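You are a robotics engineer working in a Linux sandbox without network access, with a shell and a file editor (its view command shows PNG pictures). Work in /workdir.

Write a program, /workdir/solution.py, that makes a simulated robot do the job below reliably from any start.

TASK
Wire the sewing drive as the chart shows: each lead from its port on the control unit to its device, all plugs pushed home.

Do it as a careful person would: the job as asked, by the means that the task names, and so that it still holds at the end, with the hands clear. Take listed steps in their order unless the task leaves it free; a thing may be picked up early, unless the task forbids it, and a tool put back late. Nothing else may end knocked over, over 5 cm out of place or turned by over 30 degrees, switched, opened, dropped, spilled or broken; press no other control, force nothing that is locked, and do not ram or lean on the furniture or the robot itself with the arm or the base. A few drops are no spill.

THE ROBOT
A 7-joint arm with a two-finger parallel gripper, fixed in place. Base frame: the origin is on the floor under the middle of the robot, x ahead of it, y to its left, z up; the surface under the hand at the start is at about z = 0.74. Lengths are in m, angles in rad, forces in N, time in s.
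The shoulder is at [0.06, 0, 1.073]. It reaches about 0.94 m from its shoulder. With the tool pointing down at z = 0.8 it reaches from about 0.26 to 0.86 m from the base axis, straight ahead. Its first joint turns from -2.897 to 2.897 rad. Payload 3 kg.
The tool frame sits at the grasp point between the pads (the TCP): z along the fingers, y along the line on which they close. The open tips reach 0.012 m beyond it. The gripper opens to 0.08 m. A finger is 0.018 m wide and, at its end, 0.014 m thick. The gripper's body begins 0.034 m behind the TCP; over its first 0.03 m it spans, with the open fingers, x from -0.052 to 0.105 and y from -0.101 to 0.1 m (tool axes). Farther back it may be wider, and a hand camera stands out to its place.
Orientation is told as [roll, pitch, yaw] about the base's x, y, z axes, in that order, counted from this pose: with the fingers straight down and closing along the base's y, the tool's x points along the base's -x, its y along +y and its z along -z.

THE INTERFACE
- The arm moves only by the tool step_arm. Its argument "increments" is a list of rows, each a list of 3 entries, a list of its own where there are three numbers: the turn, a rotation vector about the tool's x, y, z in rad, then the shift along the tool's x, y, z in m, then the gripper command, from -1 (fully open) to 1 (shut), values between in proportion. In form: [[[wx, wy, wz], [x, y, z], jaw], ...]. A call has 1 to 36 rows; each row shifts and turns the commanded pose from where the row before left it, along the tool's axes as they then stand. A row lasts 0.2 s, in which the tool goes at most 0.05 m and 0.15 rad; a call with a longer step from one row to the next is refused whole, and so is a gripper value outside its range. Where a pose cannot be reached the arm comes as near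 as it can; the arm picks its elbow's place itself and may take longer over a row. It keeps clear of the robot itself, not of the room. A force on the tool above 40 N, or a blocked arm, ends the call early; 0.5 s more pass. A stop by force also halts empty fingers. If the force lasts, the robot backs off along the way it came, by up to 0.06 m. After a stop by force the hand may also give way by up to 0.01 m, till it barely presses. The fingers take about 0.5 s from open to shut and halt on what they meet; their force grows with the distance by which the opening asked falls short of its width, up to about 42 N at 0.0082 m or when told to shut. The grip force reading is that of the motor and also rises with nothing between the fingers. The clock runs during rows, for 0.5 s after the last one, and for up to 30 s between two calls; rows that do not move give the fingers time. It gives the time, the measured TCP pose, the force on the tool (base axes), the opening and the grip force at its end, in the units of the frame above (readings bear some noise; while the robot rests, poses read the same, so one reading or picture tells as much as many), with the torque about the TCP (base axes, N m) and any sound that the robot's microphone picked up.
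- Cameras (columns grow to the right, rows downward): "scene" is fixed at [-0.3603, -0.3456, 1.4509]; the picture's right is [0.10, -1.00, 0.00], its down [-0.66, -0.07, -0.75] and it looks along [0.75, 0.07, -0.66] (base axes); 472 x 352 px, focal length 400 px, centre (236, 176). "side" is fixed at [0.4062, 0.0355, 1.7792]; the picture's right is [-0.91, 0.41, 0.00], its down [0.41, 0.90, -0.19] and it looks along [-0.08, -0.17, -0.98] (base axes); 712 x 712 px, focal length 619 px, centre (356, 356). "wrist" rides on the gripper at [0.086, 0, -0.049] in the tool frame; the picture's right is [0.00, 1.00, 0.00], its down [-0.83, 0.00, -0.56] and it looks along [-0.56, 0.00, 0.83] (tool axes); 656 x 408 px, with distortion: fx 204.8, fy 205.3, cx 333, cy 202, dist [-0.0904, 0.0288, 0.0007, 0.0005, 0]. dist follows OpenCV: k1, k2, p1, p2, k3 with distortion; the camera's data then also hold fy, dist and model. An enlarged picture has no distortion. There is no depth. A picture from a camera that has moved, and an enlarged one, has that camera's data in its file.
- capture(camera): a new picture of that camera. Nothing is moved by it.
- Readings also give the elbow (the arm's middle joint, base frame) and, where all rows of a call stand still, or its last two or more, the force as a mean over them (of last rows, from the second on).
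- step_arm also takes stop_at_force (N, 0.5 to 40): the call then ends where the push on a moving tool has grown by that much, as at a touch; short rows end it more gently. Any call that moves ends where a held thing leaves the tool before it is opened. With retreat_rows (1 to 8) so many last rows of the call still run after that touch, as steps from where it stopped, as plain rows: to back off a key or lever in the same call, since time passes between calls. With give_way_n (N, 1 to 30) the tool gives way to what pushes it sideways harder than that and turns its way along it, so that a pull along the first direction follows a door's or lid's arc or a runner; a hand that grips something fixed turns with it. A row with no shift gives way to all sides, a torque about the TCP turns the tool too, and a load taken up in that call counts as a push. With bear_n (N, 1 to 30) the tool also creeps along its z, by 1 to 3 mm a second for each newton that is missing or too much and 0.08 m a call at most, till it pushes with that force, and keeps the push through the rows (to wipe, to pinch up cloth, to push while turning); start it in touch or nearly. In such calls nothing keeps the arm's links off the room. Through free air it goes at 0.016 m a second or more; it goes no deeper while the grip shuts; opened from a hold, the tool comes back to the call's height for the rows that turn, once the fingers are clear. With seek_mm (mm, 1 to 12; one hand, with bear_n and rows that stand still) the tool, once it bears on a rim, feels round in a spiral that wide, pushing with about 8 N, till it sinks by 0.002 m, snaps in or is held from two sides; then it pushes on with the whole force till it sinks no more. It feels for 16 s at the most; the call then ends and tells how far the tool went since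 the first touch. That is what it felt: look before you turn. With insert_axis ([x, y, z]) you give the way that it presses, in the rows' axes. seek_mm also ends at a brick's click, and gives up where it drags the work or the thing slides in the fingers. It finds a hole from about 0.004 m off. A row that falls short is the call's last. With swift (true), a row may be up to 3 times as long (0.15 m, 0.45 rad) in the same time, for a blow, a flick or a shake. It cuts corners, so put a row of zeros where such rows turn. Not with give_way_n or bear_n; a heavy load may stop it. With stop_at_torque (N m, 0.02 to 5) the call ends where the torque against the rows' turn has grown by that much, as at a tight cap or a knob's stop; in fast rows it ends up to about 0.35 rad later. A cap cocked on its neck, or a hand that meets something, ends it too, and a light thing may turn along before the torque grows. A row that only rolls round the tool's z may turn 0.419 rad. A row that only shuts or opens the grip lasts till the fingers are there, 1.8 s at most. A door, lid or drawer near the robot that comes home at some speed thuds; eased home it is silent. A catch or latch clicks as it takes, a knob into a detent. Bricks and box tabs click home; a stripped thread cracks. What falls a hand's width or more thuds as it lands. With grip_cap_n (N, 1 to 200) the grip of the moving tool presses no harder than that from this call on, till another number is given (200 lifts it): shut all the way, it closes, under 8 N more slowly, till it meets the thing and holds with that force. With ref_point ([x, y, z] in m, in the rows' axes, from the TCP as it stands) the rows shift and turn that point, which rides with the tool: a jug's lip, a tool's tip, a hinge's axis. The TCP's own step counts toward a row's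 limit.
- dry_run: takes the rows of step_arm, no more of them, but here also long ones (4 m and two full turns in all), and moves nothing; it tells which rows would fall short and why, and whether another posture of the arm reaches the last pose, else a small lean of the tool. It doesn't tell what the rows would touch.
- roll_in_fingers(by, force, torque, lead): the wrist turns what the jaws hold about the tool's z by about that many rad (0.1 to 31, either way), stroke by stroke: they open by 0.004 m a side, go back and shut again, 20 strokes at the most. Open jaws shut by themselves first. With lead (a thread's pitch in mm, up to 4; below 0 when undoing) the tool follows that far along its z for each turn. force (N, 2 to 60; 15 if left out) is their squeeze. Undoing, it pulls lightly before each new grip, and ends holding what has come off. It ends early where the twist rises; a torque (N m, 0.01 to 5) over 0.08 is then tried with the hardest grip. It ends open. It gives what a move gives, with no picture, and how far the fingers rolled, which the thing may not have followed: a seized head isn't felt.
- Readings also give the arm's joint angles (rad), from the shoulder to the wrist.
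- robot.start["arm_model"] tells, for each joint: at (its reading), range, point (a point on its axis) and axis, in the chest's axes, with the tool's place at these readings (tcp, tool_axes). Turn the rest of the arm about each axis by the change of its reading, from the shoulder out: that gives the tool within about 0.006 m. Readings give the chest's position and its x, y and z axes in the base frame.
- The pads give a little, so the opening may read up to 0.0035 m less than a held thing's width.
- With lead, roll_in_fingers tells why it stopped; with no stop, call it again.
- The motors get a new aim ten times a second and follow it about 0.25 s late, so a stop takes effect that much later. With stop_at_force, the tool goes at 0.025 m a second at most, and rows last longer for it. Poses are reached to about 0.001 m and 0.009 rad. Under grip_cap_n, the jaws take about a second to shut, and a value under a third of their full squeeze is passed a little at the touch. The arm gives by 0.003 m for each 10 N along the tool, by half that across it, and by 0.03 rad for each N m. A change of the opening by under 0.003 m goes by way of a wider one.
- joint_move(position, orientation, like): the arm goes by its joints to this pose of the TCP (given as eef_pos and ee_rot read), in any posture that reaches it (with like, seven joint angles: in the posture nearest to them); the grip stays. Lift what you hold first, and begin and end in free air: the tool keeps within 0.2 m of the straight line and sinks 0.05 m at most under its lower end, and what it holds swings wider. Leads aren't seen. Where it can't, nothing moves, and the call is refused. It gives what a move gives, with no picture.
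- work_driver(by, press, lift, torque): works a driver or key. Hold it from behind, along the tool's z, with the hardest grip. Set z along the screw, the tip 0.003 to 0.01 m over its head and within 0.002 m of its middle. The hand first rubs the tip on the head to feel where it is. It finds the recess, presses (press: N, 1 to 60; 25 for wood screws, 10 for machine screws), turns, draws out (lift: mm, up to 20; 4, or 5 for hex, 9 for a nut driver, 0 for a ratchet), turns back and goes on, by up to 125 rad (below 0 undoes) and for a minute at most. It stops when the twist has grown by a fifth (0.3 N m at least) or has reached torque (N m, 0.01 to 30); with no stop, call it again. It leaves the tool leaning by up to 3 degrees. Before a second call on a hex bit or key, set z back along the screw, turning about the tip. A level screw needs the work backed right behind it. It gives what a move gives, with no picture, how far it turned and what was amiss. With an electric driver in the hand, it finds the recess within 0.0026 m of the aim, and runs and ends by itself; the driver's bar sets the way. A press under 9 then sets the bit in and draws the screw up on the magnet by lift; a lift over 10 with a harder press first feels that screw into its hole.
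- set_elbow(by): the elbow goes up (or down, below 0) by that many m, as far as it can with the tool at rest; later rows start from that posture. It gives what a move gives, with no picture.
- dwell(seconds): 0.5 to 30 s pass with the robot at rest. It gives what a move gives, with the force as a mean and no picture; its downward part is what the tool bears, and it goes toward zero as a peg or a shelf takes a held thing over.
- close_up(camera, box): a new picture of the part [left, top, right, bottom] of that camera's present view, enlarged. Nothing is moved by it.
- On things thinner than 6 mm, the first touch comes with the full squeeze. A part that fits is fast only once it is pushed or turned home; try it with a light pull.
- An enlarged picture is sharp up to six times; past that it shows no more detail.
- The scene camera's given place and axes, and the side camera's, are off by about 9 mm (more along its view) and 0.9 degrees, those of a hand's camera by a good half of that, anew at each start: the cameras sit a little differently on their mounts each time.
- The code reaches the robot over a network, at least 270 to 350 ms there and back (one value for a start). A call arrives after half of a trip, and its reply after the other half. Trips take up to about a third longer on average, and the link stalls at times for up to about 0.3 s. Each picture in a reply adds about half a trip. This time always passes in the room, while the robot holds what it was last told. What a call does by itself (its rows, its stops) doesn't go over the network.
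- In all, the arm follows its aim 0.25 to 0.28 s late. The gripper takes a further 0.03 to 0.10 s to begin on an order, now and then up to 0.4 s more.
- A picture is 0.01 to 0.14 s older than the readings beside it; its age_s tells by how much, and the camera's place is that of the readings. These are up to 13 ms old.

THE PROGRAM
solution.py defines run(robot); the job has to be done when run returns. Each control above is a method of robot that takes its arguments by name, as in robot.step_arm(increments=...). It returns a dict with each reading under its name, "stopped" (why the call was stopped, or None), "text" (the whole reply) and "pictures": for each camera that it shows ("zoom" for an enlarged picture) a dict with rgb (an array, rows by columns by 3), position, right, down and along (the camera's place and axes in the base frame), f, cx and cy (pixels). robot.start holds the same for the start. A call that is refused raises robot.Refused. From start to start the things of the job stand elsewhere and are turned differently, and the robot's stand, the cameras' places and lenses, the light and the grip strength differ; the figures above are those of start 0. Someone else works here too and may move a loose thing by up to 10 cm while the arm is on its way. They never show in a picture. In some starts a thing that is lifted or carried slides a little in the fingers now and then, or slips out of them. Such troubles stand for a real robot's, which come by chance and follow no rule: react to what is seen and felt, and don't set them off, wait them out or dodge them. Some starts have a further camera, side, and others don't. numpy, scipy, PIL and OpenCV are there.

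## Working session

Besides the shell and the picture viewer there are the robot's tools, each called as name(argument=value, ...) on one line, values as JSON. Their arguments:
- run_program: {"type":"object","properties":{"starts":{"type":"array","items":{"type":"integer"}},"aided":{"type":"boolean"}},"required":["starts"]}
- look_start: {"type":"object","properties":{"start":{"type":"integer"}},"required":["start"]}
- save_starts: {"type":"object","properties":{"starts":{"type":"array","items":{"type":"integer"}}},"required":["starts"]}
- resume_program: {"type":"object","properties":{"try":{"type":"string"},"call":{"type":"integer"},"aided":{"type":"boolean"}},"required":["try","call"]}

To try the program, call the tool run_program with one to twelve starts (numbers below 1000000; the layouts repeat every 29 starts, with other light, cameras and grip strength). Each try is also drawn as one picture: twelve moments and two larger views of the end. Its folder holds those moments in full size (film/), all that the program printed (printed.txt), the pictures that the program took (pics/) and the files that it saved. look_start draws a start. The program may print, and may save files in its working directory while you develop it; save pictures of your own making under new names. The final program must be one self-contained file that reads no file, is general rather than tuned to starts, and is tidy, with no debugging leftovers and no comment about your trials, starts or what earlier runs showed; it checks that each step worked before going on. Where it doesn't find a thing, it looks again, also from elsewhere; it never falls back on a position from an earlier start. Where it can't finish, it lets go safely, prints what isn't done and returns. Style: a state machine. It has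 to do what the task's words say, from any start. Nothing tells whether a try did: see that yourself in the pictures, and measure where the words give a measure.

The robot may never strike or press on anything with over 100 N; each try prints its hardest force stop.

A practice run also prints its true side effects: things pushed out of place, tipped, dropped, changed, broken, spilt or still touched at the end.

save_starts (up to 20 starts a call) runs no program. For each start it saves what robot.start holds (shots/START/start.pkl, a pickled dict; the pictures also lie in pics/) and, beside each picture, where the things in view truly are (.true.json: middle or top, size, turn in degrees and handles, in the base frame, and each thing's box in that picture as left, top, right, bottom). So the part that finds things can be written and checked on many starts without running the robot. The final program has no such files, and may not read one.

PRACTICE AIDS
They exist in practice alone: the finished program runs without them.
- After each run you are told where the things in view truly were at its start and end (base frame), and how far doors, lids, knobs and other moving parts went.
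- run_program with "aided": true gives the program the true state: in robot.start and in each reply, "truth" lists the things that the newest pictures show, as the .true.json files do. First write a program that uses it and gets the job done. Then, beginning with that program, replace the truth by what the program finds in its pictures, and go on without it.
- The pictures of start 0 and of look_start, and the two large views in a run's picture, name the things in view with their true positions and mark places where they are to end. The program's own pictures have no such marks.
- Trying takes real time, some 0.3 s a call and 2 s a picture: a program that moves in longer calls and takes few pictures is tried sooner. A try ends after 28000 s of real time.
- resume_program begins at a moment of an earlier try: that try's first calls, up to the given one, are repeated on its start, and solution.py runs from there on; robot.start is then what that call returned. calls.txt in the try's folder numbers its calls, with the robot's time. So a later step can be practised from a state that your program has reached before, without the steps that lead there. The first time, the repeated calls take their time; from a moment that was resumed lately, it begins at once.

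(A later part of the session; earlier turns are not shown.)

run_program(starts=[0,1,2,3,4,5,6,7,8,9], aided=true)

```text
start 0: the program ran to its end; ended at 36 s after 20 calls; force stops 0; side effects: none; picture: runs/010_start0/film.png
truly, at the start (base frame, m): green lead middle [0.211, -0.243, 0.743]; green plug middle [0.317, -0.207, 0.748], turned -106.0 degrees; green plug middle [0.281, -0.332, 0.748], turned -106.0 degrees; yellow lead middle [0.423, -0.004, 0.743]; yellow plug middle [0.53, -0.038, 0.748], turned -144.0 degrees; yellow plug middle [0.425, -0.115, 0.748], turned -144.0 degrees; red lead middle [0.037, -0.31, 0.741]; red plug middle [0.143, -0.274, 0.748], turned -106.0 degrees; red plug middle [0.107, -0.399, 0.748], turned -106.0 degrees; blue lead middle [0.367, -0.049, 0.744]; blue plug middle [0.469, -0.097, 0.748], turned -150.0 degrees; blue plug middle [0.354, -0.16, 0.748], turned -151.0 degrees; heel strap middle [0.145, -0.626, 0.771], turned -135.0 degrees; pink footbed middle [0.057, -0.516, 0.762], turned -135.0 degrees; instep strap middle [0.097, -0.695, 0.774], turned -135.0 degrees; cork midsole middle [-0.007, -0.58, 0.766], turned -135.0 degrees
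truly, at the end (base frame, m): green lead middle [0.211, -0.243, 0.743]; green plug middle [0.317, -0.207, 0.748], turned -106.0 degrees; green plug middle [0.281, -0.332, 0.748], turned -106.0 degrees; yellow lead middle [0.423, -0.004, 0.743]; yellow plug middle [0.53, -0.038, 0.748], turned -144.0 degrees; yellow plug middle [0.425, -0.115, 0.748], turned -144.0 degrees; red lead middle [0.037, -0.31, 0.741]; red plug middle [0.143, -0.274, 0.748], turned -106.0 degrees; red plug middle [0.107, -0.399, 0.748], turned -106.0 degrees; blue lead middle [0.367, -0.049, 0.744]; blue plug middle [0.469, -0.097, 0.748], turned -150.0 degrees; blue plug middle [0.354, -0.16, 0.748], turned -151.0 degrees

start 1: the program ran to its end; ended at 37 s after 20 calls; force stops 0; side effects: none; picture: runs/010_start1/film.png
truly, at the start (base frame, m): green lead middle [0.317, 0.207, 0.743]; green plug middle [0.318, 0.32, 0.748], turned -37.0 degrees; green plug middle [0.428, 0.239, 0.748], turned -40.0 degrees; yellow lead middle [0.252, 0.343, 0.743]; yellow plug middle [0.217, 0.445, 0.748], turned -19.0 degrees; yellow plug middle [0.344, 0.413, 0.748], turned -21.0 degrees; red lead middle [0.48, 0.067, 0.743]; red plug middle [0.554, 0.152, 0.748], turned -77.0 degrees; red plug middle [0.585, 0.026, 0.748], turned -76.0 degrees; blue lead middle [0.267, 0.343, 0.744]; blue plug middle [0.296, 0.455, 0.748], turned -48.0 degrees; blue plug middle [0.374, 0.349, 0.748], turned -47.0 degrees; pink footbed middle [0.693, 0.021, 0.762], turned -45.0 degrees; heel strap middle [0.802, 0.109, 0.771], turned -45.0 degrees; cork midsole middle [0.757, -0.043, 0.766], turned -45.0 degrees
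truly, at the end (base frame, m): green lead middle [0.317, 0.207, 0.743]; green plug middle [0.318, 0.32, 0.748], turned -37.0 degrees; green plug middle [0.428, 0.239, 0.748], turned -40.0 degrees; yellow lead middle [0.252, 0.343, 0.743]; yellow plug middle [0.217, 0.445, 0.748], turned -19.0 degrees; yellow plug middle [0.344, 0.413, 0.748], turned -21.0 degrees; red lead middle [0.48, 0.067, 0.743]; red plug middle [0.554, 0.152, 0.748], turned -77.0 degrees; red plug middle [0.585, 0.026, 0.748], turned -76.0 degrees; blue lead middle [0.267, 0.343, 0.744]; blue plug middle [0.296, 0.455, 0.748], turned -48.0 degrees; blue plug middle [0.374, 0.349, 0.748], turned -47.0 degrees; wiring chart middle [0.565, 0.676, 0.873], turned -41.0 degrees

start 2: the program ran to its end; ended at 37 s after 20 calls; force stops 0; side effects: none; picture: runs/010_start2/film.png
truly, at the start (base frame, m): green lead middle [0.388, 0.219, 0.744]; green plug middle [0.334, 0.319, 0.748], turned -6.0 degrees; green plug middle [0.463, 0.304, 0.748], turned -6.0 degrees; yellow lead middle [0.126, 0.463, 0.743]; yellow plug middle [0.104, 0.573, 0.748], turned -24.0 degrees; yellow plug middle [0.223, 0.519, 0.748], turned -24.0 degrees; red lead middle [0.391, 0.133, 0.745]; red plug middle [0.411, 0.246, 0.748], turned -44.0 degrees; red plug middle [0.5, 0.153, 0.748], turned -43.0 degrees; blue lead middle [0.319, 0.29, 0.743]; blue plug middle [0.294, 0.399, 0.748], turned -23.0 degrees; blue plug middle [0.414, 0.348, 0.748], turned -23.0 degrees
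truly, at the end (base frame, m): green lead middle [0.388, 0.219, 0.744]; green plug middle [0.334, 0.319, 0.748], turned -6.0 degrees; green plug middle [0.463, 0.304, 0.748], turned -6.0 degrees; yellow lead middle [0.126, 0.463, 0.743]; yellow plug middle [0.104, 0.573, 0.748], turned -24.0 degrees; yellow plug middle [0.223, 0.519, 0.748], turned -24.0 degrees; red lead middle [0.391, 0.133, 0.745]; red plug middle [0.411, 0.246, 0.748], turned -44.0 degrees; red plug middle [0.5, 0.153, 0.748], turned -43.0 degrees; blue lead middle [0.319, 0.29, 0.743]; blue plug middle [0.294, 0.399, 0.748], turned -23.0 degrees; blue plug middle [0.414, 0.348, 0.748], turned -23.0 degrees

start 3: the program ran to its end; ended at 34 s after 20 calls; force stops 0; side effects: none; picture: runs/010_start3/film.png
truly, at the start (base frame, m): green lead middle [0.294, 0.179, 0.745]; green plug middle [0.273, 0.291, 0.748], turned -24.0 degrees; green plug middle [0.392, 0.237, 0.748], turned -25.0 degrees; yellow lead middle [0.235, 0.286, 0.744]; yellow plug middle [0.186, 0.383, 0.748], turned -12.0 degrees; yellow plug middle [0.316, 0.366, 0.748], turned -11.0 degrees; red lead middle [0.442, 0.052, 0.743]; red plug middle [0.525, 0.128, 0.748], turned -82.0 degrees; red plug middle [0.543, 0.0, 0.748], turned -82.0 degrees; blue lead middle [0.242, 0.236, 0.743]; blue plug middle [0.231, 0.347, 0.748], turned -31.0 degrees; blue plug middle [0.344, 0.281, 0.748], turned -29.0 degrees; wiring chart middle [0.559, 0.582, 0.873], turned -55.0 degrees
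truly, at the end (base frame, m): green lead middle [0.294, 0.179, 0.745]; green plug middle [0.273, 0.291, 0.748], turned -24.0 degrees; green plug middle [0.392, 0.237, 0.748], turned -25.0 degrees; yellow lead middle [0.235, 0.286, 0.744]; yellow plug middle [0.186, 0.383, 0.748], turned -12.0 degrees; yellow plug middle [0.316, 0.366, 0.748], turned -11.0 degrees; red lead middle [0.442, 0.052, 0.743]; red plug middle [0.525, 0.128, 0.748], turned -82.0 degrees; red plug middle [0.543, 0.0, 0.748], turned -82.0 degrees; blue lead middle [0.242, 0.236, 0.743]; blue plug middle [0.231, 0.347, 0.748], turned -31.0 degrees; blue plug middle [0.344, 0.281, 0.748], turned -29.0 degrees; wiring chart middle [0.559, 0.582, 0.873], turned -55.0 degrees

start 4: the program ran to its end; ended at 36 s after 20 calls; force stops 0; side effects: none; picture: runs/010_start4/film.png
truly, at the start (base frame, m): green lead middle [0.221, 0.25, 0.743]; green plug middle [0.294, 0.329, 0.748], turned -80.0 degrees; green plug middle [0.329, 0.213, 0.748], turned -76.0 degrees; yellow lead middle [0.096, 0.372, 0.745]; yellow plug middle [0.092, 0.482, 0.748], turned -33.0 degrees; yellow plug middle [0.202, 0.413, 0.748], turned -35.0 degrees; red lead middle [0.418, 0.052, 0.743]; red plug middle [0.373, 0.155, 0.748], turned -12.0 degrees; red plug middle [0.501, 0.129, 0.748], turned -12.0 degrees; blue lead middle [0.148, 0.346, 0.744]; blue plug middle [0.168, 0.462, 0.748], turned -38.0 degrees; blue plug middle [0.24, 0.372, 0.748], turned -31.0 degrees
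truly, at the end (base frame, m): green lead middle [0.221, 0.25, 0.743]; green plug middle [0.294, 0.329, 0.748], turned -80.0 degrees; green plug middle [0.329, 0.213, 0.748], turned -76.0 degrees; yellow lead middle [0.096, 0.372, 0.745]; yellow plug middle [0.092, 0.482, 0.748], turned -33.0 degrees; yellow plug middle [0.202, 0.413, 0.748], turned -35.0 degrees; red lead middle [0.418, 0.052, 0.743]; red plug middle [0.373, 0.155, 0.748], turned -12.0 degrees; red plug middle [0.501, 0.129, 0.748], turned -12.0 degrees; blue lead middle [0.148, 0.346, 0.744]; blue plug middle [0.168, 0.462, 0.748], turned -38.0 degrees; blue plug middle [0.24, 0.372, 0.748], turned -31.0 degrees; wiring chart middle [0.556, 0.583, 0.873], turned -48.0 degrees

start 5: the program ran to its end; ended at 35 s after 20 calls; force stops 0; side effects: none; picture: runs/010_start5/film.png
truly, at the start (base frame, m): green lead middle [0.413, 0.16, 0.744]; green plug middle [0.379, 0.267, 0.748], turned -17.0 degrees; green plug middle [0.505, 0.229, 0.748], turned -20.0 degrees; yellow lead middle [0.097, 0.492, 0.743]; yellow plug middle [0.162, 0.583, 0.748], turned -71.0 degrees; yellow plug middle [0.204, 0.46, 0.748], turned -71.0 degrees; red lead middle [0.501, 0.131, 0.743]; red plug middle [0.577, 0.216, 0.748], turned -78.0 degrees; red plug middle [0.605, 0.089, 0.748], turned -75.0 degrees; blue lead middle [0.301, 0.209, 0.744]; blue plug middle [0.32, 0.321, 0.748], turned -44.0 degrees; blue plug middle [0.416, 0.219, 0.748], turned -51.0 degrees
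truly, at the end (base frame, m): green lead middle [0.413, 0.16, 0.744]; green plug middle [0.379, 0.267, 0.748], turned -17.0 degrees; green plug middle [0.505, 0.229, 0.748], turned -20.0 degrees; yellow lead middle [0.097, 0.492, 0.743]; yellow plug middle [0.162, 0.583, 0.748], turned -71.0 degrees; yellow plug middle [0.204, 0.46, 0.748], turned -71.0 degrees; red lead middle [0.501, 0.131, 0.743]; red plug middle [0.577, 0.216, 0.748], turned -78.0 degrees; red plug middle [0.605, 0.089, 0.748], turned -75.0 degrees; blue lead middle [0.301, 0.209, 0.744]; blue plug middle [0.32, 0.321, 0.748], turned -44.0 degrees; blue plug middle [0.416, 0.219, 0.748], turned -51.0 degrees

start 6: the program ran to its end; ended at 35 s after 20 calls; force stops 0; side effects: none; picture: runs/010_start6/film.png
truly, at the start (base frame, m): green lead middle [0.368, 0.192, 0.743]; green plug middle [0.358, 0.305, 0.748], turned -30.0 degrees; green plug middle [0.47, 0.239, 0.748], turned -30.0 degrees; yellow lead middle [0.076, 0.556, 0.743]; yellow plug middle [0.115, 0.661, 0.748], turned -56.0 degrees; yellow plug middle [0.188, 0.553, 0.748], turned -56.0 degrees; red lead middle [0.471, 0.057, 0.743]; red plug middle [0.476, 0.17, 0.748], turned -37.0 degrees; red plug middle [0.579, 0.091, 0.748], turned -37.0 degrees; blue lead middle [0.193, 0.383, 0.743]; blue plug middle [0.268, 0.466, 0.748], turned -78.0 degrees; blue plug middle [0.295, 0.339, 0.748], turned -78.0 degrees; wiring chart middle [0.599, 0.61, 0.873], turned -46.0 degrees
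truly, at the end (base frame, m): green lead middle [0.368, 0.192, 0.743]; green plug middle [0.358, 0.305, 0.748], turned -30.0 degrees; green plug middle [0.47, 0.239, 0.748], turned -30.0 degrees; yellow lead middle [0.076, 0.556, 0.743]; yellow plug middle [0.115, 0.661, 0.748], turned -56.0 degrees; yellow plug middle [0.188, 0.553, 0.748], turned -56.0 degrees; red lead middle [0.471, 0.057, 0.743]; red plug middle [0.476, 0.17, 0.748], turned -37.0 degrees; red plug middle [0.579, 0.091, 0.748], turned -37.0 degrees; blue lead middle [0.193, 0.383, 0.743]; blue plug middle [0.268, 0.466, 0.748], turned -78.0 degrees; blue plug middle [0.295, 0.339, 0.748], turned -78.0 degrees; wiring chart middle [0.599, 0.61, 0.873], turned -46.0 degrees

start 7: the program ran to its end; ended at 36 s after 20 calls; force stops 0; side effects: none; picture: runs/010_start7/film.png
truly, at the start (base frame, m): green lead middle [0.307, 0.193, 0.743]; green plug middle [0.348, 0.298, 0.748], turned -56.0 degrees; green plug middle [0.42, 0.19, 0.748], turned -56.0 degrees; yellow lead middle [0.073, 0.372, 0.743]; yellow plug middle [0.035, 0.477, 0.748], turned -16.0 degrees; yellow plug middle [0.16, 0.442, 0.748], turned -16.0 degrees; red lead middle [0.45, 0.021, 0.743]; red plug middle [0.431, 0.132, 0.748], turned -25.0 degrees; red plug middle [0.549, 0.076, 0.748], turned -25.0 degrees; blue lead middle [0.202, 0.301, 0.743]; blue plug middle [0.213, 0.412, 0.748], turned -42.0 degrees; blue plug middle [0.31, 0.326, 0.748], turned -42.0 degrees; pink footbed middle [0.622, 0.021, 0.762], turned -45.0 degrees; cork midsole middle [0.686, -0.043, 0.766], turned -45.0 degrees; sole board middle [0.686, -0.042, 0.75], turned -45.0 degrees; heel strap middle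 [0.732, 0.109, 0.771], turned -45.0 degrees
truly, at the end (base frame, m): green lead middle [0.307, 0.193, 0.743]; green plug middle [0.348, 0.298, 0.748], turned -56.0 degrees; green plug middle [0.42, 0.19, 0.748], turned -56.0 degrees; yellow lead middle [0.073, 0.372, 0.743]; yellow plug middle [0.035, 0.477, 0.748], turned -16.0 degrees; yellow plug middle [0.16, 0.442, 0.748], turned -16.0 degrees; red lead middle [0.45, 0.021, 0.743]; red plug middle [0.431, 0.132, 0.748], turned -25.0 degrees; red plug middle [0.549, 0.076, 0.748], turned -25.0 degrees; blue lead middle [0.202, 0.301, 0.743]; blue plug middle [0.213, 0.412, 0.748], turned -42.0 degrees; blue plug middle [0.31, 0.326, 0.748], turned -42.0 degrees; wiring chart middle [0.553, 0.626, 0.873], turned -41.0 degrees

start 8: the program ran to its end; ended at 35 s after 20 calls; force stops 0; side effects: none; picture: runs/010_start8/film.png
truly, at the start (base frame, m): green lead middle [0.203, -0.249, 0.745]; green plug middle [0.302, -0.252, 0.748], turned -137.0 degrees; green plug middle [0.247, -0.362, 0.748], turned -129.0 degrees; yellow lead middle [0.394, -0.014, 0.743]; yellow plug middle [0.495, -0.062, 0.748], turned -151.0 degrees; yellow plug middle [0.381, -0.125, 0.748], turned -151.0 degrees; red lead middle [0.018, -0.482, 0.743]; red plug middle [0.131, -0.493, 0.748], turned -130.0 degrees; red plug middle [0.046, -0.592, 0.748], turned -130.0 degrees; blue lead middle [0.214, -0.256, 0.743]; blue plug middle [0.293, -0.334, 0.748], turned -169.0 degrees; blue plug middle [0.163, -0.358, 0.748], turned -173.0 degrees
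truly, at the end (base frame, m): green lead middle [0.203, -0.249, 0.745]; green plug middle [0.302, -0.252, 0.748], turned -137.0 degrees; green plug middle [0.247, -0.362, 0.748], turned -129.0 degrees; yellow lead middle [0.394, -0.014, 0.743]; yellow plug middle [0.495, -0.062, 0.748], turned -151.0 degrees; yellow plug middle [0.381, -0.125, 0.748], turned -151.0 degrees; red lead middle [0.018, -0.482, 0.743]; red plug middle [0.131, -0.493, 0.748], turned -130.0 degrees; red plug middle [0.046, -0.592, 0.748], turned -130.0 degrees; blue lead middle [0.214, -0.256, 0.743]; blue plug middle [0.293, -0.334, 0.748], turned -169.0 degrees; blue plug middle [0.163, -0.358, 0.748], turned -173.0 degrees

start 9: the program ran to its end; ended at 33 s after 20 calls; force stops 0; side effects: none; picture: runs/010_start9/film.png
truly, at the start (base frame, m): green lead middle [0.265, 0.264, 0.743]; green plug middle [0.32, 0.363, 0.748], turned -64.0 degrees; green plug middle [0.377, 0.246, 0.748], turned -64.0 degrees; yellow lead middle [0.046, 0.556, 0.743]; yellow plug middle [0.092, 0.657, 0.748], turned -60.0 degrees; yellow plug middle [0.157, 0.544, 0.748], turned -60.0 degrees; red lead middle [0.361, 0.116, 0.743]; red plug middle [0.422, 0.211, 0.748], turned -68.0 degrees; red plug middle [0.471, 0.09, 0.748], turned -68.0 degrees; blue lead middle [0.14, 0.343, 0.743]; blue plug middle [0.147, 0.454, 0.748], turned -40.0 degrees; blue plug middle [0.248, 0.372, 0.748], turned -40.0 degrees; pink footbed middle [0.587, 0.057, 0.762], turned -45.0 degrees; heel strap middle [0.696, 0.145, 0.771], turned -45.0 degrees; cork midsole middle [0.651, -0.007, 0.766], turned -45.0 degrees; sole board middle [0.651, -0.007, 0.75], turned -45.0 degrees
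truly, at the end (base frame, m): green lead middle [0.265, 0.264, 0.743]; green plug middle [0.32, 0.363, 0.748], turned -64.0 degrees; green plug middle [0.377, 0.246, 0.748], turned -64.0 degrees; yellow lead middle [0.046, 0.556, 0.743]; yellow plug middle [0.092, 0.657, 0.748], turned -60.0 degrees; yellow plug middle [0.157, 0.544, 0.748], turned -60.0 degrees; red lead middle [0.361, 0.116, 0.743]; red plug middle [0.422, 0.211, 0.748], turned -68.0 degrees; red plug middle [0.471, 0.09, 0.748], turned -68.0 degrees; blue lead middle [0.14, 0.343, 0.743]; blue plug middle [0.147, 0.454, 0.748], turned -40.0 degrees; blue plug middle [0.248, 0.372, 0.748], turned -40.0 degrees; wiring chart middle [0.506, 0.672, 0.873], turned -34.0 degrees
```

```bash
cd /workdir && ls && ls src runs && wc -l src/* && cat src/a_geometry.py src/b_arm.py
```

```text
base.py
body.py
dev.py
lib.py
m2.py
m3.py
m4.py
mk.sh
mont.py
pics
runs
sheet.py
shots
solution.py
src
start0
t1.py
t2.py
t3.py
t4.py
t5.py
t6.py
t7.py
t8.py
v
runs:
003_start0
004_start0
005_start0
005_start1
005_start2
005_start4
006_start2
007_start20
008_start20
009_start0
009_start5
010_start0
010_start1
010_start2
010_start3
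010_start4
010_start5
010_start6
010_start7
010_start8
010_start9

src:
a_geometry.py
b_arm.py
c_sockets.py
d_plugs.py
g_job.py
z_dev1.py
z_dev2.py
z_dev3.py
z_dev4.py
z_prims.py
z_spy.py
  135 src/a_geometry.py
  105 src/b_arm.py
  137 src/c_sockets.py
  193 src/d_plugs.py
   92 src/g_job.py
   54 src/z_dev1.py
  125 src/z_dev2.py
  179 src/z_dev3.py
   11 src/z_dev4.py
  101 src/z_prims.py
   26 src/z_spy.py
 1158 total
import collections
import enum
import heapq
import itertools

import cv2
import numpy as np
from scipy import ndimage, sparse
from scipy.optimize import least_squares
from scipy.sparse.csgraph import dijkstra
from scipy.spatial import cKDTree
from scipy.spatial.transform import Rotation, Slerp

# ---------------------------------------------------------------- the job

# The wiring chart: colour of the lead -> (port on the control unit, device).
CHART = {"green": ("A", "treadle"), "yellow": ("B", "lamp"),
         "red": ("C", "motor"), "blue": ("D", "lift")}
PORTS = ("A", "B", "C", "D")
ROW = ("treadle", "motor") + PORTS + ("lamp", "lift")   # sockets from left to right
FLAT_LEADS = ("green", "red")                           # flat tips; the others are round

# Sizes of the parts (m).
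NOMINAL_TABLE_Z = 0.74
SOCKET_HEIGHT = 0.036
PORT_PITCH = 0.044
PLATE_HALF = np.array([0.012, 0.010])
PLUG_HALF = np.array([0.016, 0.0085, 0.008])            # the plug's body: length, width, height
PLUG_ROUNDING = 0.002
CONE_LENGTH = 0.010
TIP_LENGTH = {"green": 0.013, "red": 0.013, "yellow": 0.010, "blue": 0.010}

# The leads' colours as (log red/green, log blue/green), relative to the bench top.
CHROMA = {"green": (-0.66, -0.31), "yellow": (0.13, -1.02), "red": (0.86, 0.03), "blue": (-0.52, 0.72)}
COLOURS = tuple(CHROMA)

# The wrist camera's nominal place and axes (right, down, along) in the tool frame.
MOUNT_P = np.array([0.0859, 0.0, -0.0488])
MOUNT_R = np.array([[0.0, -0.8269, -0.5624], [1.0, 0.0, 0.0], [0.0, -0.5624, 0.8269]])

UP = np.array([0.0, 0.0, 1.0])
POINTING_DOWN = np.diag([-1.0, 1.0, -1.0])


class Trouble(Exception):
    """A step did not work."""


# ---------------------------------------------------------------- geometry

def turn(vector):
    return Rotation.from_rotvec(vector).as_matrix()


def turn_vector(matrix):
    return Rotation.from_matrix(matrix).as_rotvec()


def attitude(yaw, pitch=0.0, roll=0.0):
    """Axes (ahead, left, up) of a thing heading along yaw, its nose raised by pitch."""
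    return Rotation.from_euler("ZYX", [yaw, -pitch, roll]).as_matrix()


def tool_axes(yaw, pitch=0.0, roll=0.0):
    """Tool axes with the camera behind, the fingers leaning ahead by pitch."""
    return attitude(yaw, 0.0, roll) @ attitude(0.0, pitch) @ POINTING_DOWN


def heading(yaw):
    return np.array([np.cos(yaw), np.sin(yaw), 0.0])


def bearing(vector):
    return float(np.arctan2(vector[1], vector[0]))


def wrap(angle):
    return (angle + np.pi) % (2 * np.pi) - np.pi


def norm(vector, axis=-1):
    return np.linalg.norm(vector, axis=axis)


class View:
    """A picture without distortion, with the camera's pose corrected by the calibration."""

    def __init__(self, picture, correction=np.zeros(6)):
        self.rgb = np.asarray(picture["rgb"])
        self.f = float(picture["f"])
        self.centre = np.array([picture["cx"], picture["cy"]]) - 0.5
        self.given_p = np.array(picture["position"], float)
        given = np.array([picture["right"], picture["down"], picture["along"]], float).T
        self.given_axes = Rotation.from_matrix(given).as_matrix()
        self.correct(correction)

    def correct(self, correction):
        self.p = self.given_p + self.given_axes @ correction[:3]
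        self.axes = self.given_axes @ turn(correction[3:6])

    def tool_pose(self):
        axes = self.given_axes @ MOUNT_R.T
        return self.given_p - axes @ MOUNT_P, axes

    def project(self, points):
        local = (points - self.p) @ self.axes
        return local[..., :2] / np.maximum(local[..., 2:], 1e-4) * self.f + self.centre

    def rays(self, pixels):
        flat = (np.asarray(pixels, float) - self.centre) / self.f
        return flat @ self.axes[:, :2].T + self.axes[:, 2]

    def on_level(self, pixels, z):
        rays = self.rays(pixels)
        return self.p + rays * ((z - self.p[2]) / np.minimum(rays[..., 2:], -1e-3))

    def shows(self, pixels, margin=0):
        size = np.array(self.rgb.shape[1::-1])
        return np.all((pixels >= margin) & (pixels <= size - 1 - margin), axis=-1)


def sample(image, pixels):
    """Bilinear samples of an image at a two-dimensional array of pixels."""
    pixels = pixels.astype(np.float32)
    return cv2.remap(image, pixels[..., 0], pixels[..., 1], cv2.INTER_LINEAR,
                     borderMode=cv2.BORDER_REPLICATE)


def peak(profile):
    """Place of a profile's maximum, finer than its samples."""
    k = int(np.clip(np.argmax(profile), 1, len(profile) - 2))
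    before, top, after = profile[k - 1:k + 2]
    curve = before - 2 * top + after
    return k + (np.clip(0.5 * (before - after) / curve, -1, 1) if curve < 0 else 0.0)


# ---------------------------------------------------------------- the arm

class Arm:
    """Cartesian moves, the gripper and the wrist camera."""

    def __init__(self, robot):
        self.robot = robot
        self.jaw = -1.0
        self.correction = np.zeros(6)
        self.lens = robot.start["pictures"]["wrist"]
        self._read(robot.start)

    def _read(self, reply):
        self.p = np.array(reply["eef_pos"], float)
        self.axes = Rotation.from_euler("xyz", reply["ee_rot"]).as_matrix() @ POINTING_DOWN
        self.joints = np.array(reply["joint angles"], float)
        self.force = np.array(reply["force"], float)
        self.width = float(reply["width"])
        text = reply.get("text", "")
        self.halted = bool(reply.get("stopped")) or "stopped in row" in text or "out of reach" in text
        self.clicked = any(line.startswith("heard") and ("snap" in line or "click" in line)
                           for line in text.splitlines())

    def _rows(self, poses, step, turn_step):
        rows, p, axes = [], self.p, self.axes
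        for next_p, next_axes in poses:
            spin = turn_vector(axes.T @ next_axes)
            count = max(1, int(np.ceil(max(norm(next_p - p) / step, norm(spin) / turn_step))))
            for _ in range(count):
                rows.append([(spin / count).tolist(), (axes.T @ (next_p - p) / count).tolist(), self.jaw])
                axes = axes @ turn(spin / count)
            p = next_p
        return rows

    def attempt(self, poses, step=0.04, turn_step=0.12, **options):
        """Go through (position, axes) poses on straight lines. True if the last one was reached."""
        rows = self._rows(poses, step, turn_step)
        for first in range(0, len(rows), 36):
            self._read(self.robot.step_arm(increments=rows[first:first + 36], **options))
            if self.halted:
                return False
        p, axes = poses[-1]
        return norm(self.p - p) < 0.008 and norm(turn_vector(self.axes.T @ axes)) < 0.05

    def follow(self, poses, **options):
        if not self.attempt(poses, **options):
            raise Trouble("a move was cut short")

    def go(self, p, axes=None, **options):
        self.follow([(p, self.axes if axes is None else axes)], **options)

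    def glide(self, poses, step=0.03):
        """Follow the poses with speed changes spread over a second, so that a hanging lead barely swings."""
        places = np.array([self.p] + [p for p, _ in poses])
        turns = Rotation.from_matrix([self.axes] + [axes for _, axes in poses])
        lengths = np.maximum(norm(np.diff(places, axis=0)) / step, (turns[:-1].inv() * turns[1:]).magnitude() / 0.12)
        marks = np.r_[0.0, np.cumsum(lengths + 1e-6)]
        times = np.pad(np.linspace(0, marks[-1], int(marks[-1]) + 2), (3, 4), mode="edge")
        places = np.column_stack([np.interp(times, marks, values) for values in places.T])
        turns = Slerp(marks, turns)(times)
        self.follow([(places[k:k + 5].mean(0), turns[k:k + 5].mean().as_matrix()) for k in range(len(times) - 4)],
                    step=0.049, turn_step=0.149)

    def take_posture(self, p, axes):
        """Joint move, in free air, to the posture with the elbow up."""
        around = bearing(p)
        twist = wrap(around - bearing(-axes[:, 0]) + 0.8) - 0.8
        angles = Rotation.from_matrix(axes @ POINTING_DOWN).as_euler("xyz")
        try:
            self._read(self.robot.joint_move(position=p.tolist(), orientation=angles.tolist(),
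                                             like=[around, -0.3, 0.0, 2.5, 0.0, 0.95, twist]))
        except self.robot.Refused:
            return False
        return norm(self.p - p) < 0.01

    def plan_opening(self, width):
        """The fingers go to this opening during the next move."""
        self.jaw = float(np.clip(1.0 - width / 0.04, -1.0, 1.0))

    def set_opening(self, width, **options):
        self.plan_opening(width)
        self._read(self.robot.step_arm(increments=[[[0, 0, 0], [0, 0, 0], self.jaw]] * 2, **options))

    def aim_camera(self, place, axes):
        self.go(place - axes @ MOUNT_P, axes)

    def look(self, points):
        """An enlarged wrist picture that frames these points."""
        camera_axes = self.axes @ MOUNT_R
        camera_p = self.p + self.axes @ MOUNT_P + camera_axes @ self.correction[:3]
        local = (np.reshape(points, (-1, 3)) - camera_p) @ camera_axes @ turn(self.correction[3:])
        flat = local[:, :2] / np.maximum(local[:, 2:], 0.01)
        r2 = np.minimum(np.sum(flat ** 2, axis=1, keepdims=True), 4.0)
        k1, k2 = self.lens["dist"][:2]
        pixels = flat * (1 + k1 * r2 + k2 * r2 ** 2) * self.lens["f"] + [self.lens["cx"], self.lens["cy"]]
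        size = np.array(self.lens["rgb"].shape[1::-1], float)
        pixels = np.clip(pixels, 0, size)
        half = size / 2 * np.clip(np.max(np.ptp(pixels, axis=0) / size), 1 / 6, 1.0)
        middle = np.clip((pixels.min(0) + pixels.max(0)) / 2, half, size - half)
        box = np.r_[middle - half, middle + half].round().astype(int).tolist()
        view = View(self.robot.close_up(camera="wrist", box=box)["pictures"]["zoom"], self.correction)
        self.p, self.axes = view.tool_pose()
        return view
```

```bash
cd /workdir && cat src/c_sockets.py src/d_plugs.py
```

```text
# ---------------------------------------------------------------- seeing the sockets

class Socket:
    """The middle of a socket's plate and the heading along which a plug goes in."""

    def __init__(self, p, yaw):
        self.p, self.yaw = np.array(p, float), float(yaw)

    def on_face(self, across, up):
        left = heading(self.yaw + np.pi / 2)
        return self.p + np.asarray(across)[..., None] * left + np.asarray(up)[..., None] * UP

    def corners(self, scale=1.0):
        signs = np.array([[-1, -1], [1, -1], [1, 1], [-1, 1]])
        return self.on_face(*(signs * PLATE_HALF * scale).T)


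def find_plates(view, z):
    """Places, at height z, of light four-sided plates with a dark hole in the middle."""
    grey = cv2.GaussianBlur(view.rgb.astype(np.float32).mean(2), (0, 0), 0.6)
    places = []
    for level in np.geomspace(20, 245, 30):
        contours, tree = cv2.findContours((grey > level).astype(np.uint8), cv2.RETR_CCOMP,
                                          cv2.CHAIN_APPROX_NONE)
        for hole, links in zip(contours, [] if tree is None else tree[0]):
            if links[3] < 0:
                continue
            rim = contours[links[3]]
            outer, inner = cv2.moments(rim), cv2.moments(hole)
            area = outer["m00"]
            if area < 50 or not 0.03 < inner["m00"] / area < 0.45:
                continue
            middle = np.array([outer["m10"], outer["m01"]]) / area
            hole_middle = np.array([inner["m10"], inner["m01"]]) / inner["m00"]
            if (norm(middle - hole_middle) > 0.09 * np.sqrt(area)
                    or area < 0.88 * cv2.contourArea(cv2.convexHull(rim))):
                continue
            place = view.on_level(middle, z)
            ray = view.rays(middle)
            depth = (place - view.p) @ view.axes[:, 2]
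            size = np.sqrt(area / norm(ray[:2])) * depth / view.f
            if 0.0145 < size < 0.026 and all(norm(place - other) > 0.01 for other in places):
                places.append(place)
    return places


def find_ports(plates):
    """The control unit's ports among plates: four in a line, evenly spaced."""
    plates = np.reshape(plates, (-1, 3))
    for left, right in itertools.permutations(plates, 2):
        yaw = bearing(left - right) - np.pi / 2
        ports = np.linspace(left, right, len(PORTS))
        if (abs(norm(left - right) / (3 * PORT_PITCH) - 1) < 0.1 and heading(yaw) @ left > 0
                and norm(plates[:, None] - ports).min(0).max() < 0.005):
            return {name: Socket(p, yaw) for name, p in zip(PORTS, ports)}
    return None


def measure_plate(view, socket, reach):
    """Pixels of a plate's corners, sought within reach of where they are expected, or None."""
    cell = 1e-4
    half = (PLATE_HALF / cell).round().astype(int)
    margin = 15
    extent = half + margin + int(reach / cell)
    across, up = np.meshgrid(*(np.arange(-e, e + 1) * cell for e in extent))
    grey = view.rgb.astype(np.float32).mean(2)
    patch = np.log(sample(grey, view.project(socket.on_face(across, up))) + 10)
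    pattern = np.zeros(2 * (half[::-1] + margin) + 1, np.float32)
    pattern[margin:-margin, margin:-margin] = 1
    x, y = half + margin
    pattern[y - 35:y + 36, x - 40:x + 41] = 0
    _, match, _, corner = cv2.minMaxLoc(cv2.matchTemplate(patch, pattern, cv2.TM_CCOEFF_NORMED))
    if match < 0.5:
        return None
    middle = np.array(corner) + half + margin
    patch = cv2.GaussianBlur(np.exp(patch), (0, 0), 2)
    lines = {}
    for axis, side in itertools.product((0, 1), (-1, 1)):
        slope = -side * np.gradient(patch, axis=1 - axis)
        slope = slope if axis == 0 else slope.T
        places = middle[1 - axis] + np.arange(-half[1 - axis] + 25, half[1 - axis] - 24, 5)
        first = middle[axis] + side * half[axis] - margin
        edge = np.array([first + peak(slope[k, first:first + 2 * margin + 1]) for k in places])
        line = np.polyfit(places, edge, 1)
        if np.std(edge - np.polyval(line, places)) > 1.2:
            return None
        lines[axis, side] = line
    found = []
    for sx, sy in ((-1, -1), (1, -1), (1, 1), (-1, 1)):
        (a, b), (c, d) = lines[0, sx], lines[1, sy]
        x = (a * d + b) / (1 - a * c)
        found.append([x, c * x + d])
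    pixels = view.project(socket.on_face(*((np.array(found) - extent) * cell).T))
    return pixels if view.shows(pixels, 2).all() else None


def adjust(sightings, sockets, correction):
    """Fit the camera's correction and the sockets to (view, socket name, corner pixels) triples.

    Returns the correction, the sockets and each sighting's misfit in pixels."""
    devices = [name for name in sockets if name not in PORTS]
    unit = np.mean([sockets[name].p for name in PORTS], axis=0)
    guess = np.r_[correction, unit, sockets["A"].yaw,
                  np.ravel([np.r_[sockets[name].p[:2], sockets[name].yaw] for name in devices])]
    spread = np.r_[[0.01] * 3, [0.02] * 3, [0.03, 0.03, 0.03, 0.2], [0.03, 0.03, 0.2] * len(devices)]

    def unpack(x):
        control = Socket(x[6:9], x[9])
        found = {name: Socket(control.on_face((1.5 - k) * PORT_PITCH, 0.0), x[9])
                 for k, name in enumerate(PORTS)}
        for name, (px, py, yaw) in zip(devices, x[10:].reshape(-1, 3)):
            found[name] = Socket([px, py, x[8]], yaw)
        return found

    def misfit(x):
        corners = {name: socket.corners() for name, socket in unpack(x).items()}
        for view in {view for view, _, _ in sightings}:
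            view.correct(x[:6])
        errors = [(view.project(corners[name]) - pixels).ravel() for view, name, pixels in sightings]
        return np.concatenate(errors + [0.3 * (x - guess) / spread])

    x = least_squares(misfit, guess, x_scale=spread, loss="soft_l1", f_scale=0.7).x
    errors = misfit(x)[:8 * len(sightings)].reshape(-1, 8)
    return x[:6], unpack(x), np.sqrt(np.mean(errors ** 2, axis=1))


def guess_direction(picture):
    """Bearing of the green and blue things that a fixed camera shows within the arm's reach."""
    view = View(picture)
    logs = np.log(cv2.GaussianBlur(view.rgb, (0, 0), 0.8).astype(np.float32) + 8)
    r, g, b = np.moveaxis(logs - np.median(logs - logs.mean(2, keepdims=True), axis=(0, 1)), 2, 0)
    rows, columns = np.nonzero((g - np.maximum(r, b) > 0.25) | ((b - r > 0.7) & (b - g > 0.3)))
    places = view.on_level(np.c_[columns, rows], NOMINAL_TABLE_Z)
    places = places[norm(places[:, :2]) < 0.7]
    return bearing(np.median(places, axis=0)) if len(places) > 10 else 0.0


# ---------------------------------------------------------------- seeing the leads

class Bench:
    """Frame on the bench top, under the middle of the ports: (ahead, left, up)."""

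    def __init__(self, sockets):
        self.yaw = bearing(sockets[ROW[0]].p - sockets[ROW[-1]].p) - np.pi / 2
        self.axes = attitude(self.yaw)
        self.origin = np.mean([sockets[name].p for name in PORTS], axis=0) - SOCKET_HEIGHT * UP
        self.z = self.origin[2]
        self.colour = None

    def world(self, ahead, left, up=0.0):
        return self.origin + np.stack(np.broadcast_arrays(ahead, left, up), axis=-1) @ self.axes.T

    def local(self, points):
        return (points - self.origin) @ self.axes

    def learn_colour(self, view):
        ahead, left = np.meshgrid(np.linspace(-0.2, -0.04, 40), np.linspace(-0.2, 0.2, 80))
        pixels = view.project(self.world(ahead, left))
        self.colour = np.median(sample(view.rgb, pixels)[view.shows(pixels)], axis=0)


class Plug:
    """The middle of a plug's body and its axes (towards the tip, left, up)."""

    def __init__(self, colour, p, axes):
        self.colour, self.p, self.axes = colour, np.array(p, float), axes

    @property
    def yaw(self):
        return bearing(self.axes[:, 0])

    def world(self, points):
        return self.p + np.asarray(points) @ self.axes.T

    def box(self, margin=0.0):
        return self.world(np.array(list(itertools.product((-1, 1), repeat=3))) * (PLUG_HALF + margin))

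    def moved(self, change):
        return Plug(self.colour, self.world(change[:3]), self.axes @ turn(change[3:]))


def paint_labels(view, bench):
    """For each pixel 1 + the index of the lead's colour that it shows, or 0."""
    logs = np.log((cv2.GaussianBlur(view.rgb.astype(np.float32), (0, 0), 0.7) + 4) / (bench.colour + 4))
    chroma = logs[..., [0, 2]] - logs[..., [1]]
    labels = np.zeros(view.rgb.shape[:2], np.uint8)
    for index, colour in enumerate(COLOURS):
        x, y = np.array(CHROMA[colour]) / np.sum(np.square(CHROMA[colour]))
        along, across = chroma @ [x, y], chroma @ [-y, x]
        labels[(along > 0.56) & (np.abs(across) < 0.4 * along)] = index + 1
    return labels


def outline(plug, eye):
    """Points on the outline of a plug's rounded body as seen from eye, with their normals (plug frame)."""
    eye = (eye - plug.p) @ plug.axes
    core = PLUG_HALF - PLUG_ROUNDING
    points, normals = [], []
    for axis in range(3):
        others = [k for k in range(3) if k != axis]
        for signs in itertools.product((-1, 1), repeat=2):
            offset = eye[others] - core[others] * signs
            opening = np.arccos(min(1.0, PLUG_ROUNDING / norm(offset)))
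            for angle in (bearing(offset) - opening, bearing(offset) + opening):
                normal = np.zeros(3)
                normal[others] = heading(angle)[:2]
                if np.any(normal[others] * signs < 0):
                    continue
                for along in np.linspace(-core[axis], core[axis], int(core[axis] / 0.0005)):
                    point = PLUG_ROUNDING * normal
                    point[others] += core[others] * signs
                    point[axis] = along
                    points.append(point)
                    normals.append(normal)
    return np.array(points), np.array(normals)


def fit_plug(view, bench, guess, spread, reach, usable=None):
    """Fit a plug's outline to the picture.

    spread is how far (m, rad, plug frame) the plug may be from the guess, reach how far (m) edges
    are sought, and usable picks the outline points to trust. Returns the plug and the share of
    the outline that was met."""
    labels = paint_labels(view, bench)
    own = (labels == COLOURS.index(guess.colour) + 1).astype(np.float32)
    tint = np.exp([CHROMA[guess.colour][0], 0.0, CHROMA[guess.colour][1]])
    strength = (view.rgb / bench.colour @ (tint - tint.mean())).astype(np.float32)
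    strength = cv2.GaussianBlur(strength, (0, 0), 0.7)
    change, plug, met = np.zeros(6), guess, 0.0
    for shrink in (1.0, 1.0, 0.5, 0.3, 0.2):
        points, normals = outline(plug, view.p)
        if usable is not None:
            keep = usable(plug.world(points))
            points, normals = points[keep], normals[keep]
        if len(points) < 8:
            return guess, 0.0
        scale = view.f / max((plug.p - view.p) @ view.axes[:, 2], 0.02)
        pixels = view.project(plug.world(points))
        outward = normals @ plug.axes.T @ view.axes[:, :2]
        outward /= norm(outward)[:, None]
        span = max(2, int(0.001 * scale)) * 2
        count = int(max(reach * shrink * scale, 2.5) * 2) + span
        steps = np.arange(-count, count + 1) / 2
        lines = pixels[:, None] + steps[:, None] * outward[:, None]
        total = np.cumsum(sample(own, lines), axis=1)
        drop = (2 * total[:, span:-span] - total[:, :-2 * span] - total[:, 2 * span:]) / span
        best = np.argmax(drop - 0.2 * np.abs(steps[span:-span]) / steps[-1], axis=1)
        seen = (drop[np.arange(len(best)), best] > 0.6) & view.shows(pixels, 2)
        if seen.sum() < 8:
            return guess, 0.0
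        slope = -np.gradient(sample(strength, lines), axis=1)
        offsets = np.array([steps[k] + peak(row[k:k + 2 * span + 1]) / 2 for row, k in zip(slope, best)])
        edges = pixels + offsets[:, None] * outward
        noise = np.hypot(0.6, 0.0001 * scale)

        def misfit(x):
            gaps = view.project(guess.moved(x).world(points[seen])) - edges[seen]
            return np.sum(gaps * outward[seen], axis=1)

        tolerance = max(noise, 0.3 * reach * shrink ** 2 * scale)
        change = least_squares(
            lambda x: np.r_[np.arcsinh(misfit(x) / tolerance) * tolerance / noise / 3, x / spread],
            change, x_scale=spread, max_nfev=15).x
        plug = guess.moved(change)
        met = np.sum(np.abs(misfit(change)) < 2.5 * noise) / len(points)
    return plug, met


LYING = np.array([0.01, 0.01, 0.0005, 0.02, 0.02, 0.3])     # spread of a plug that lies on the bench


def find_plugs(view, bench, colour, ignore=()):
    """Plugs of one colour that lie on the bench in this picture, as (match, plug), the best first."""
    cell, radius = 0.001, 42
    labels = paint_labels(view, bench)
    for plug in ignore:
        hull = cv2.convexHull(view.project(plug.box(0.003)).astype(np.int32))
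        cv2.fillConvexPoly(labels, hull, len(COLOURS) + 1)
    eye = bench.local(view.p)
    corner = np.array([-0.36, eye[1] - 0.36])
    left, ahead = np.meshgrid(np.arange(720) * cell + corner[1], np.arange(420) * cell + corner[0])
    pixels = view.project(bench.world(ahead, left, PLUG_HALF[2]))
    plan = cv2.remap(labels, pixels.astype(np.float32), None, cv2.INTER_NEAREST)
    own = (plan == COLOURS.index(colour) + 1) & (ahead < 0.012)
    evidence = np.where(own, 1.0, np.where((plan == 0) & view.shows(pixels), -1.0, 0.0)).astype(np.float32)
    evidence = np.pad(evidence, radius + 8)
    mass = cv2.blur(own.astype(np.float32), (17, 17))
    found = []
    for _ in range(4):
        _, amount, _, (column, row) = cv2.minMaxLoc(mass)
        if amount < 0.5:
            break
        cv2.circle(mass, (column, row), 18, 0.0, -1)
        spot = corner + np.array([row, column]) * cell
        patch = evidence[row:row + 2 * radius + 17, column:column + 2 * radius + 17]
        slant = (spot - eye[:2]) / (eye[2] - PLUG_HALF[2]) * PLUG_HALF[2]
        trials = []
        for yaw in np.radians(np.arange(0, 360, 8)):
            pattern = plug_pattern(yaw, slant / cell, radius, cell)
            _, match, _, (dx, dy) = cv2.minMaxLoc(cv2.matchTemplate(patch, pattern, cv2.TM_CCORR))
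            trials.append((match, yaw, spot + (np.array([dy, dx]) - 8) * cell))
        match, yaw, place = max(trials, key=lambda trial: trial[0])
        plug = Plug(colour, bench.world(*place, PLUG_HALF[2]), attitude(bench.yaw + yaw))
        if match > 0.5 and all(norm(plug.p - other.p) > 0.014 for _, other in found):
            plug, met = fit_plug(view, bench, plug, LYING, 0.004)
            if met > 0.3:
                found.append((match, plug))
    return sorted(found, key=lambda item: -item[0])


def plug_pattern(yaw, slant, radius, cell):
    """Weights for a plug seen from above at a slant: + on the body and its cone, - around them."""
    axes = attitude(yaw)[:2, :2]

    def draw(image, points, shifts, value):
        points = np.concatenate([np.array(points) @ axes.T / cell + shift for shift in shifts]) + radius
        cv2.fillConvexPoly(image, cv2.convexHull((points[:, ::-1] * 16).astype(np.int32)), value, shift=4)

    length, width = PLUG_HALF[:2] - 0.0008
    body, tail = (np.zeros((2 * radius + 1,) * 2, np.uint8) for _ in range(2))
    draw(body, list(itertools.product((-length, length), (-width, width))), (slant * 0.8, -slant * 0.8), 1)
    rear = -length - CONE_LENGTH
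    draw(tail, [(-length, -0.004), (-length, 0.004), (rear, 0.002), (rear, -0.002)], [0], 1)
    draw(tail, list(itertools.product((rear, rear - 0.008), (-0.001, 0.001))), [0], 1)
    tail &= 1 - body
    around = cv2.dilate(body, np.ones((11, 11))) & (1 - cv2.dilate(body | tail, np.ones((3, 3))))
    return (0.45 * body / body.sum() + 0.2 * tail / max(tail.sum(), 40)
            - 0.35 * around / around.sum()).astype(np.float32)
```

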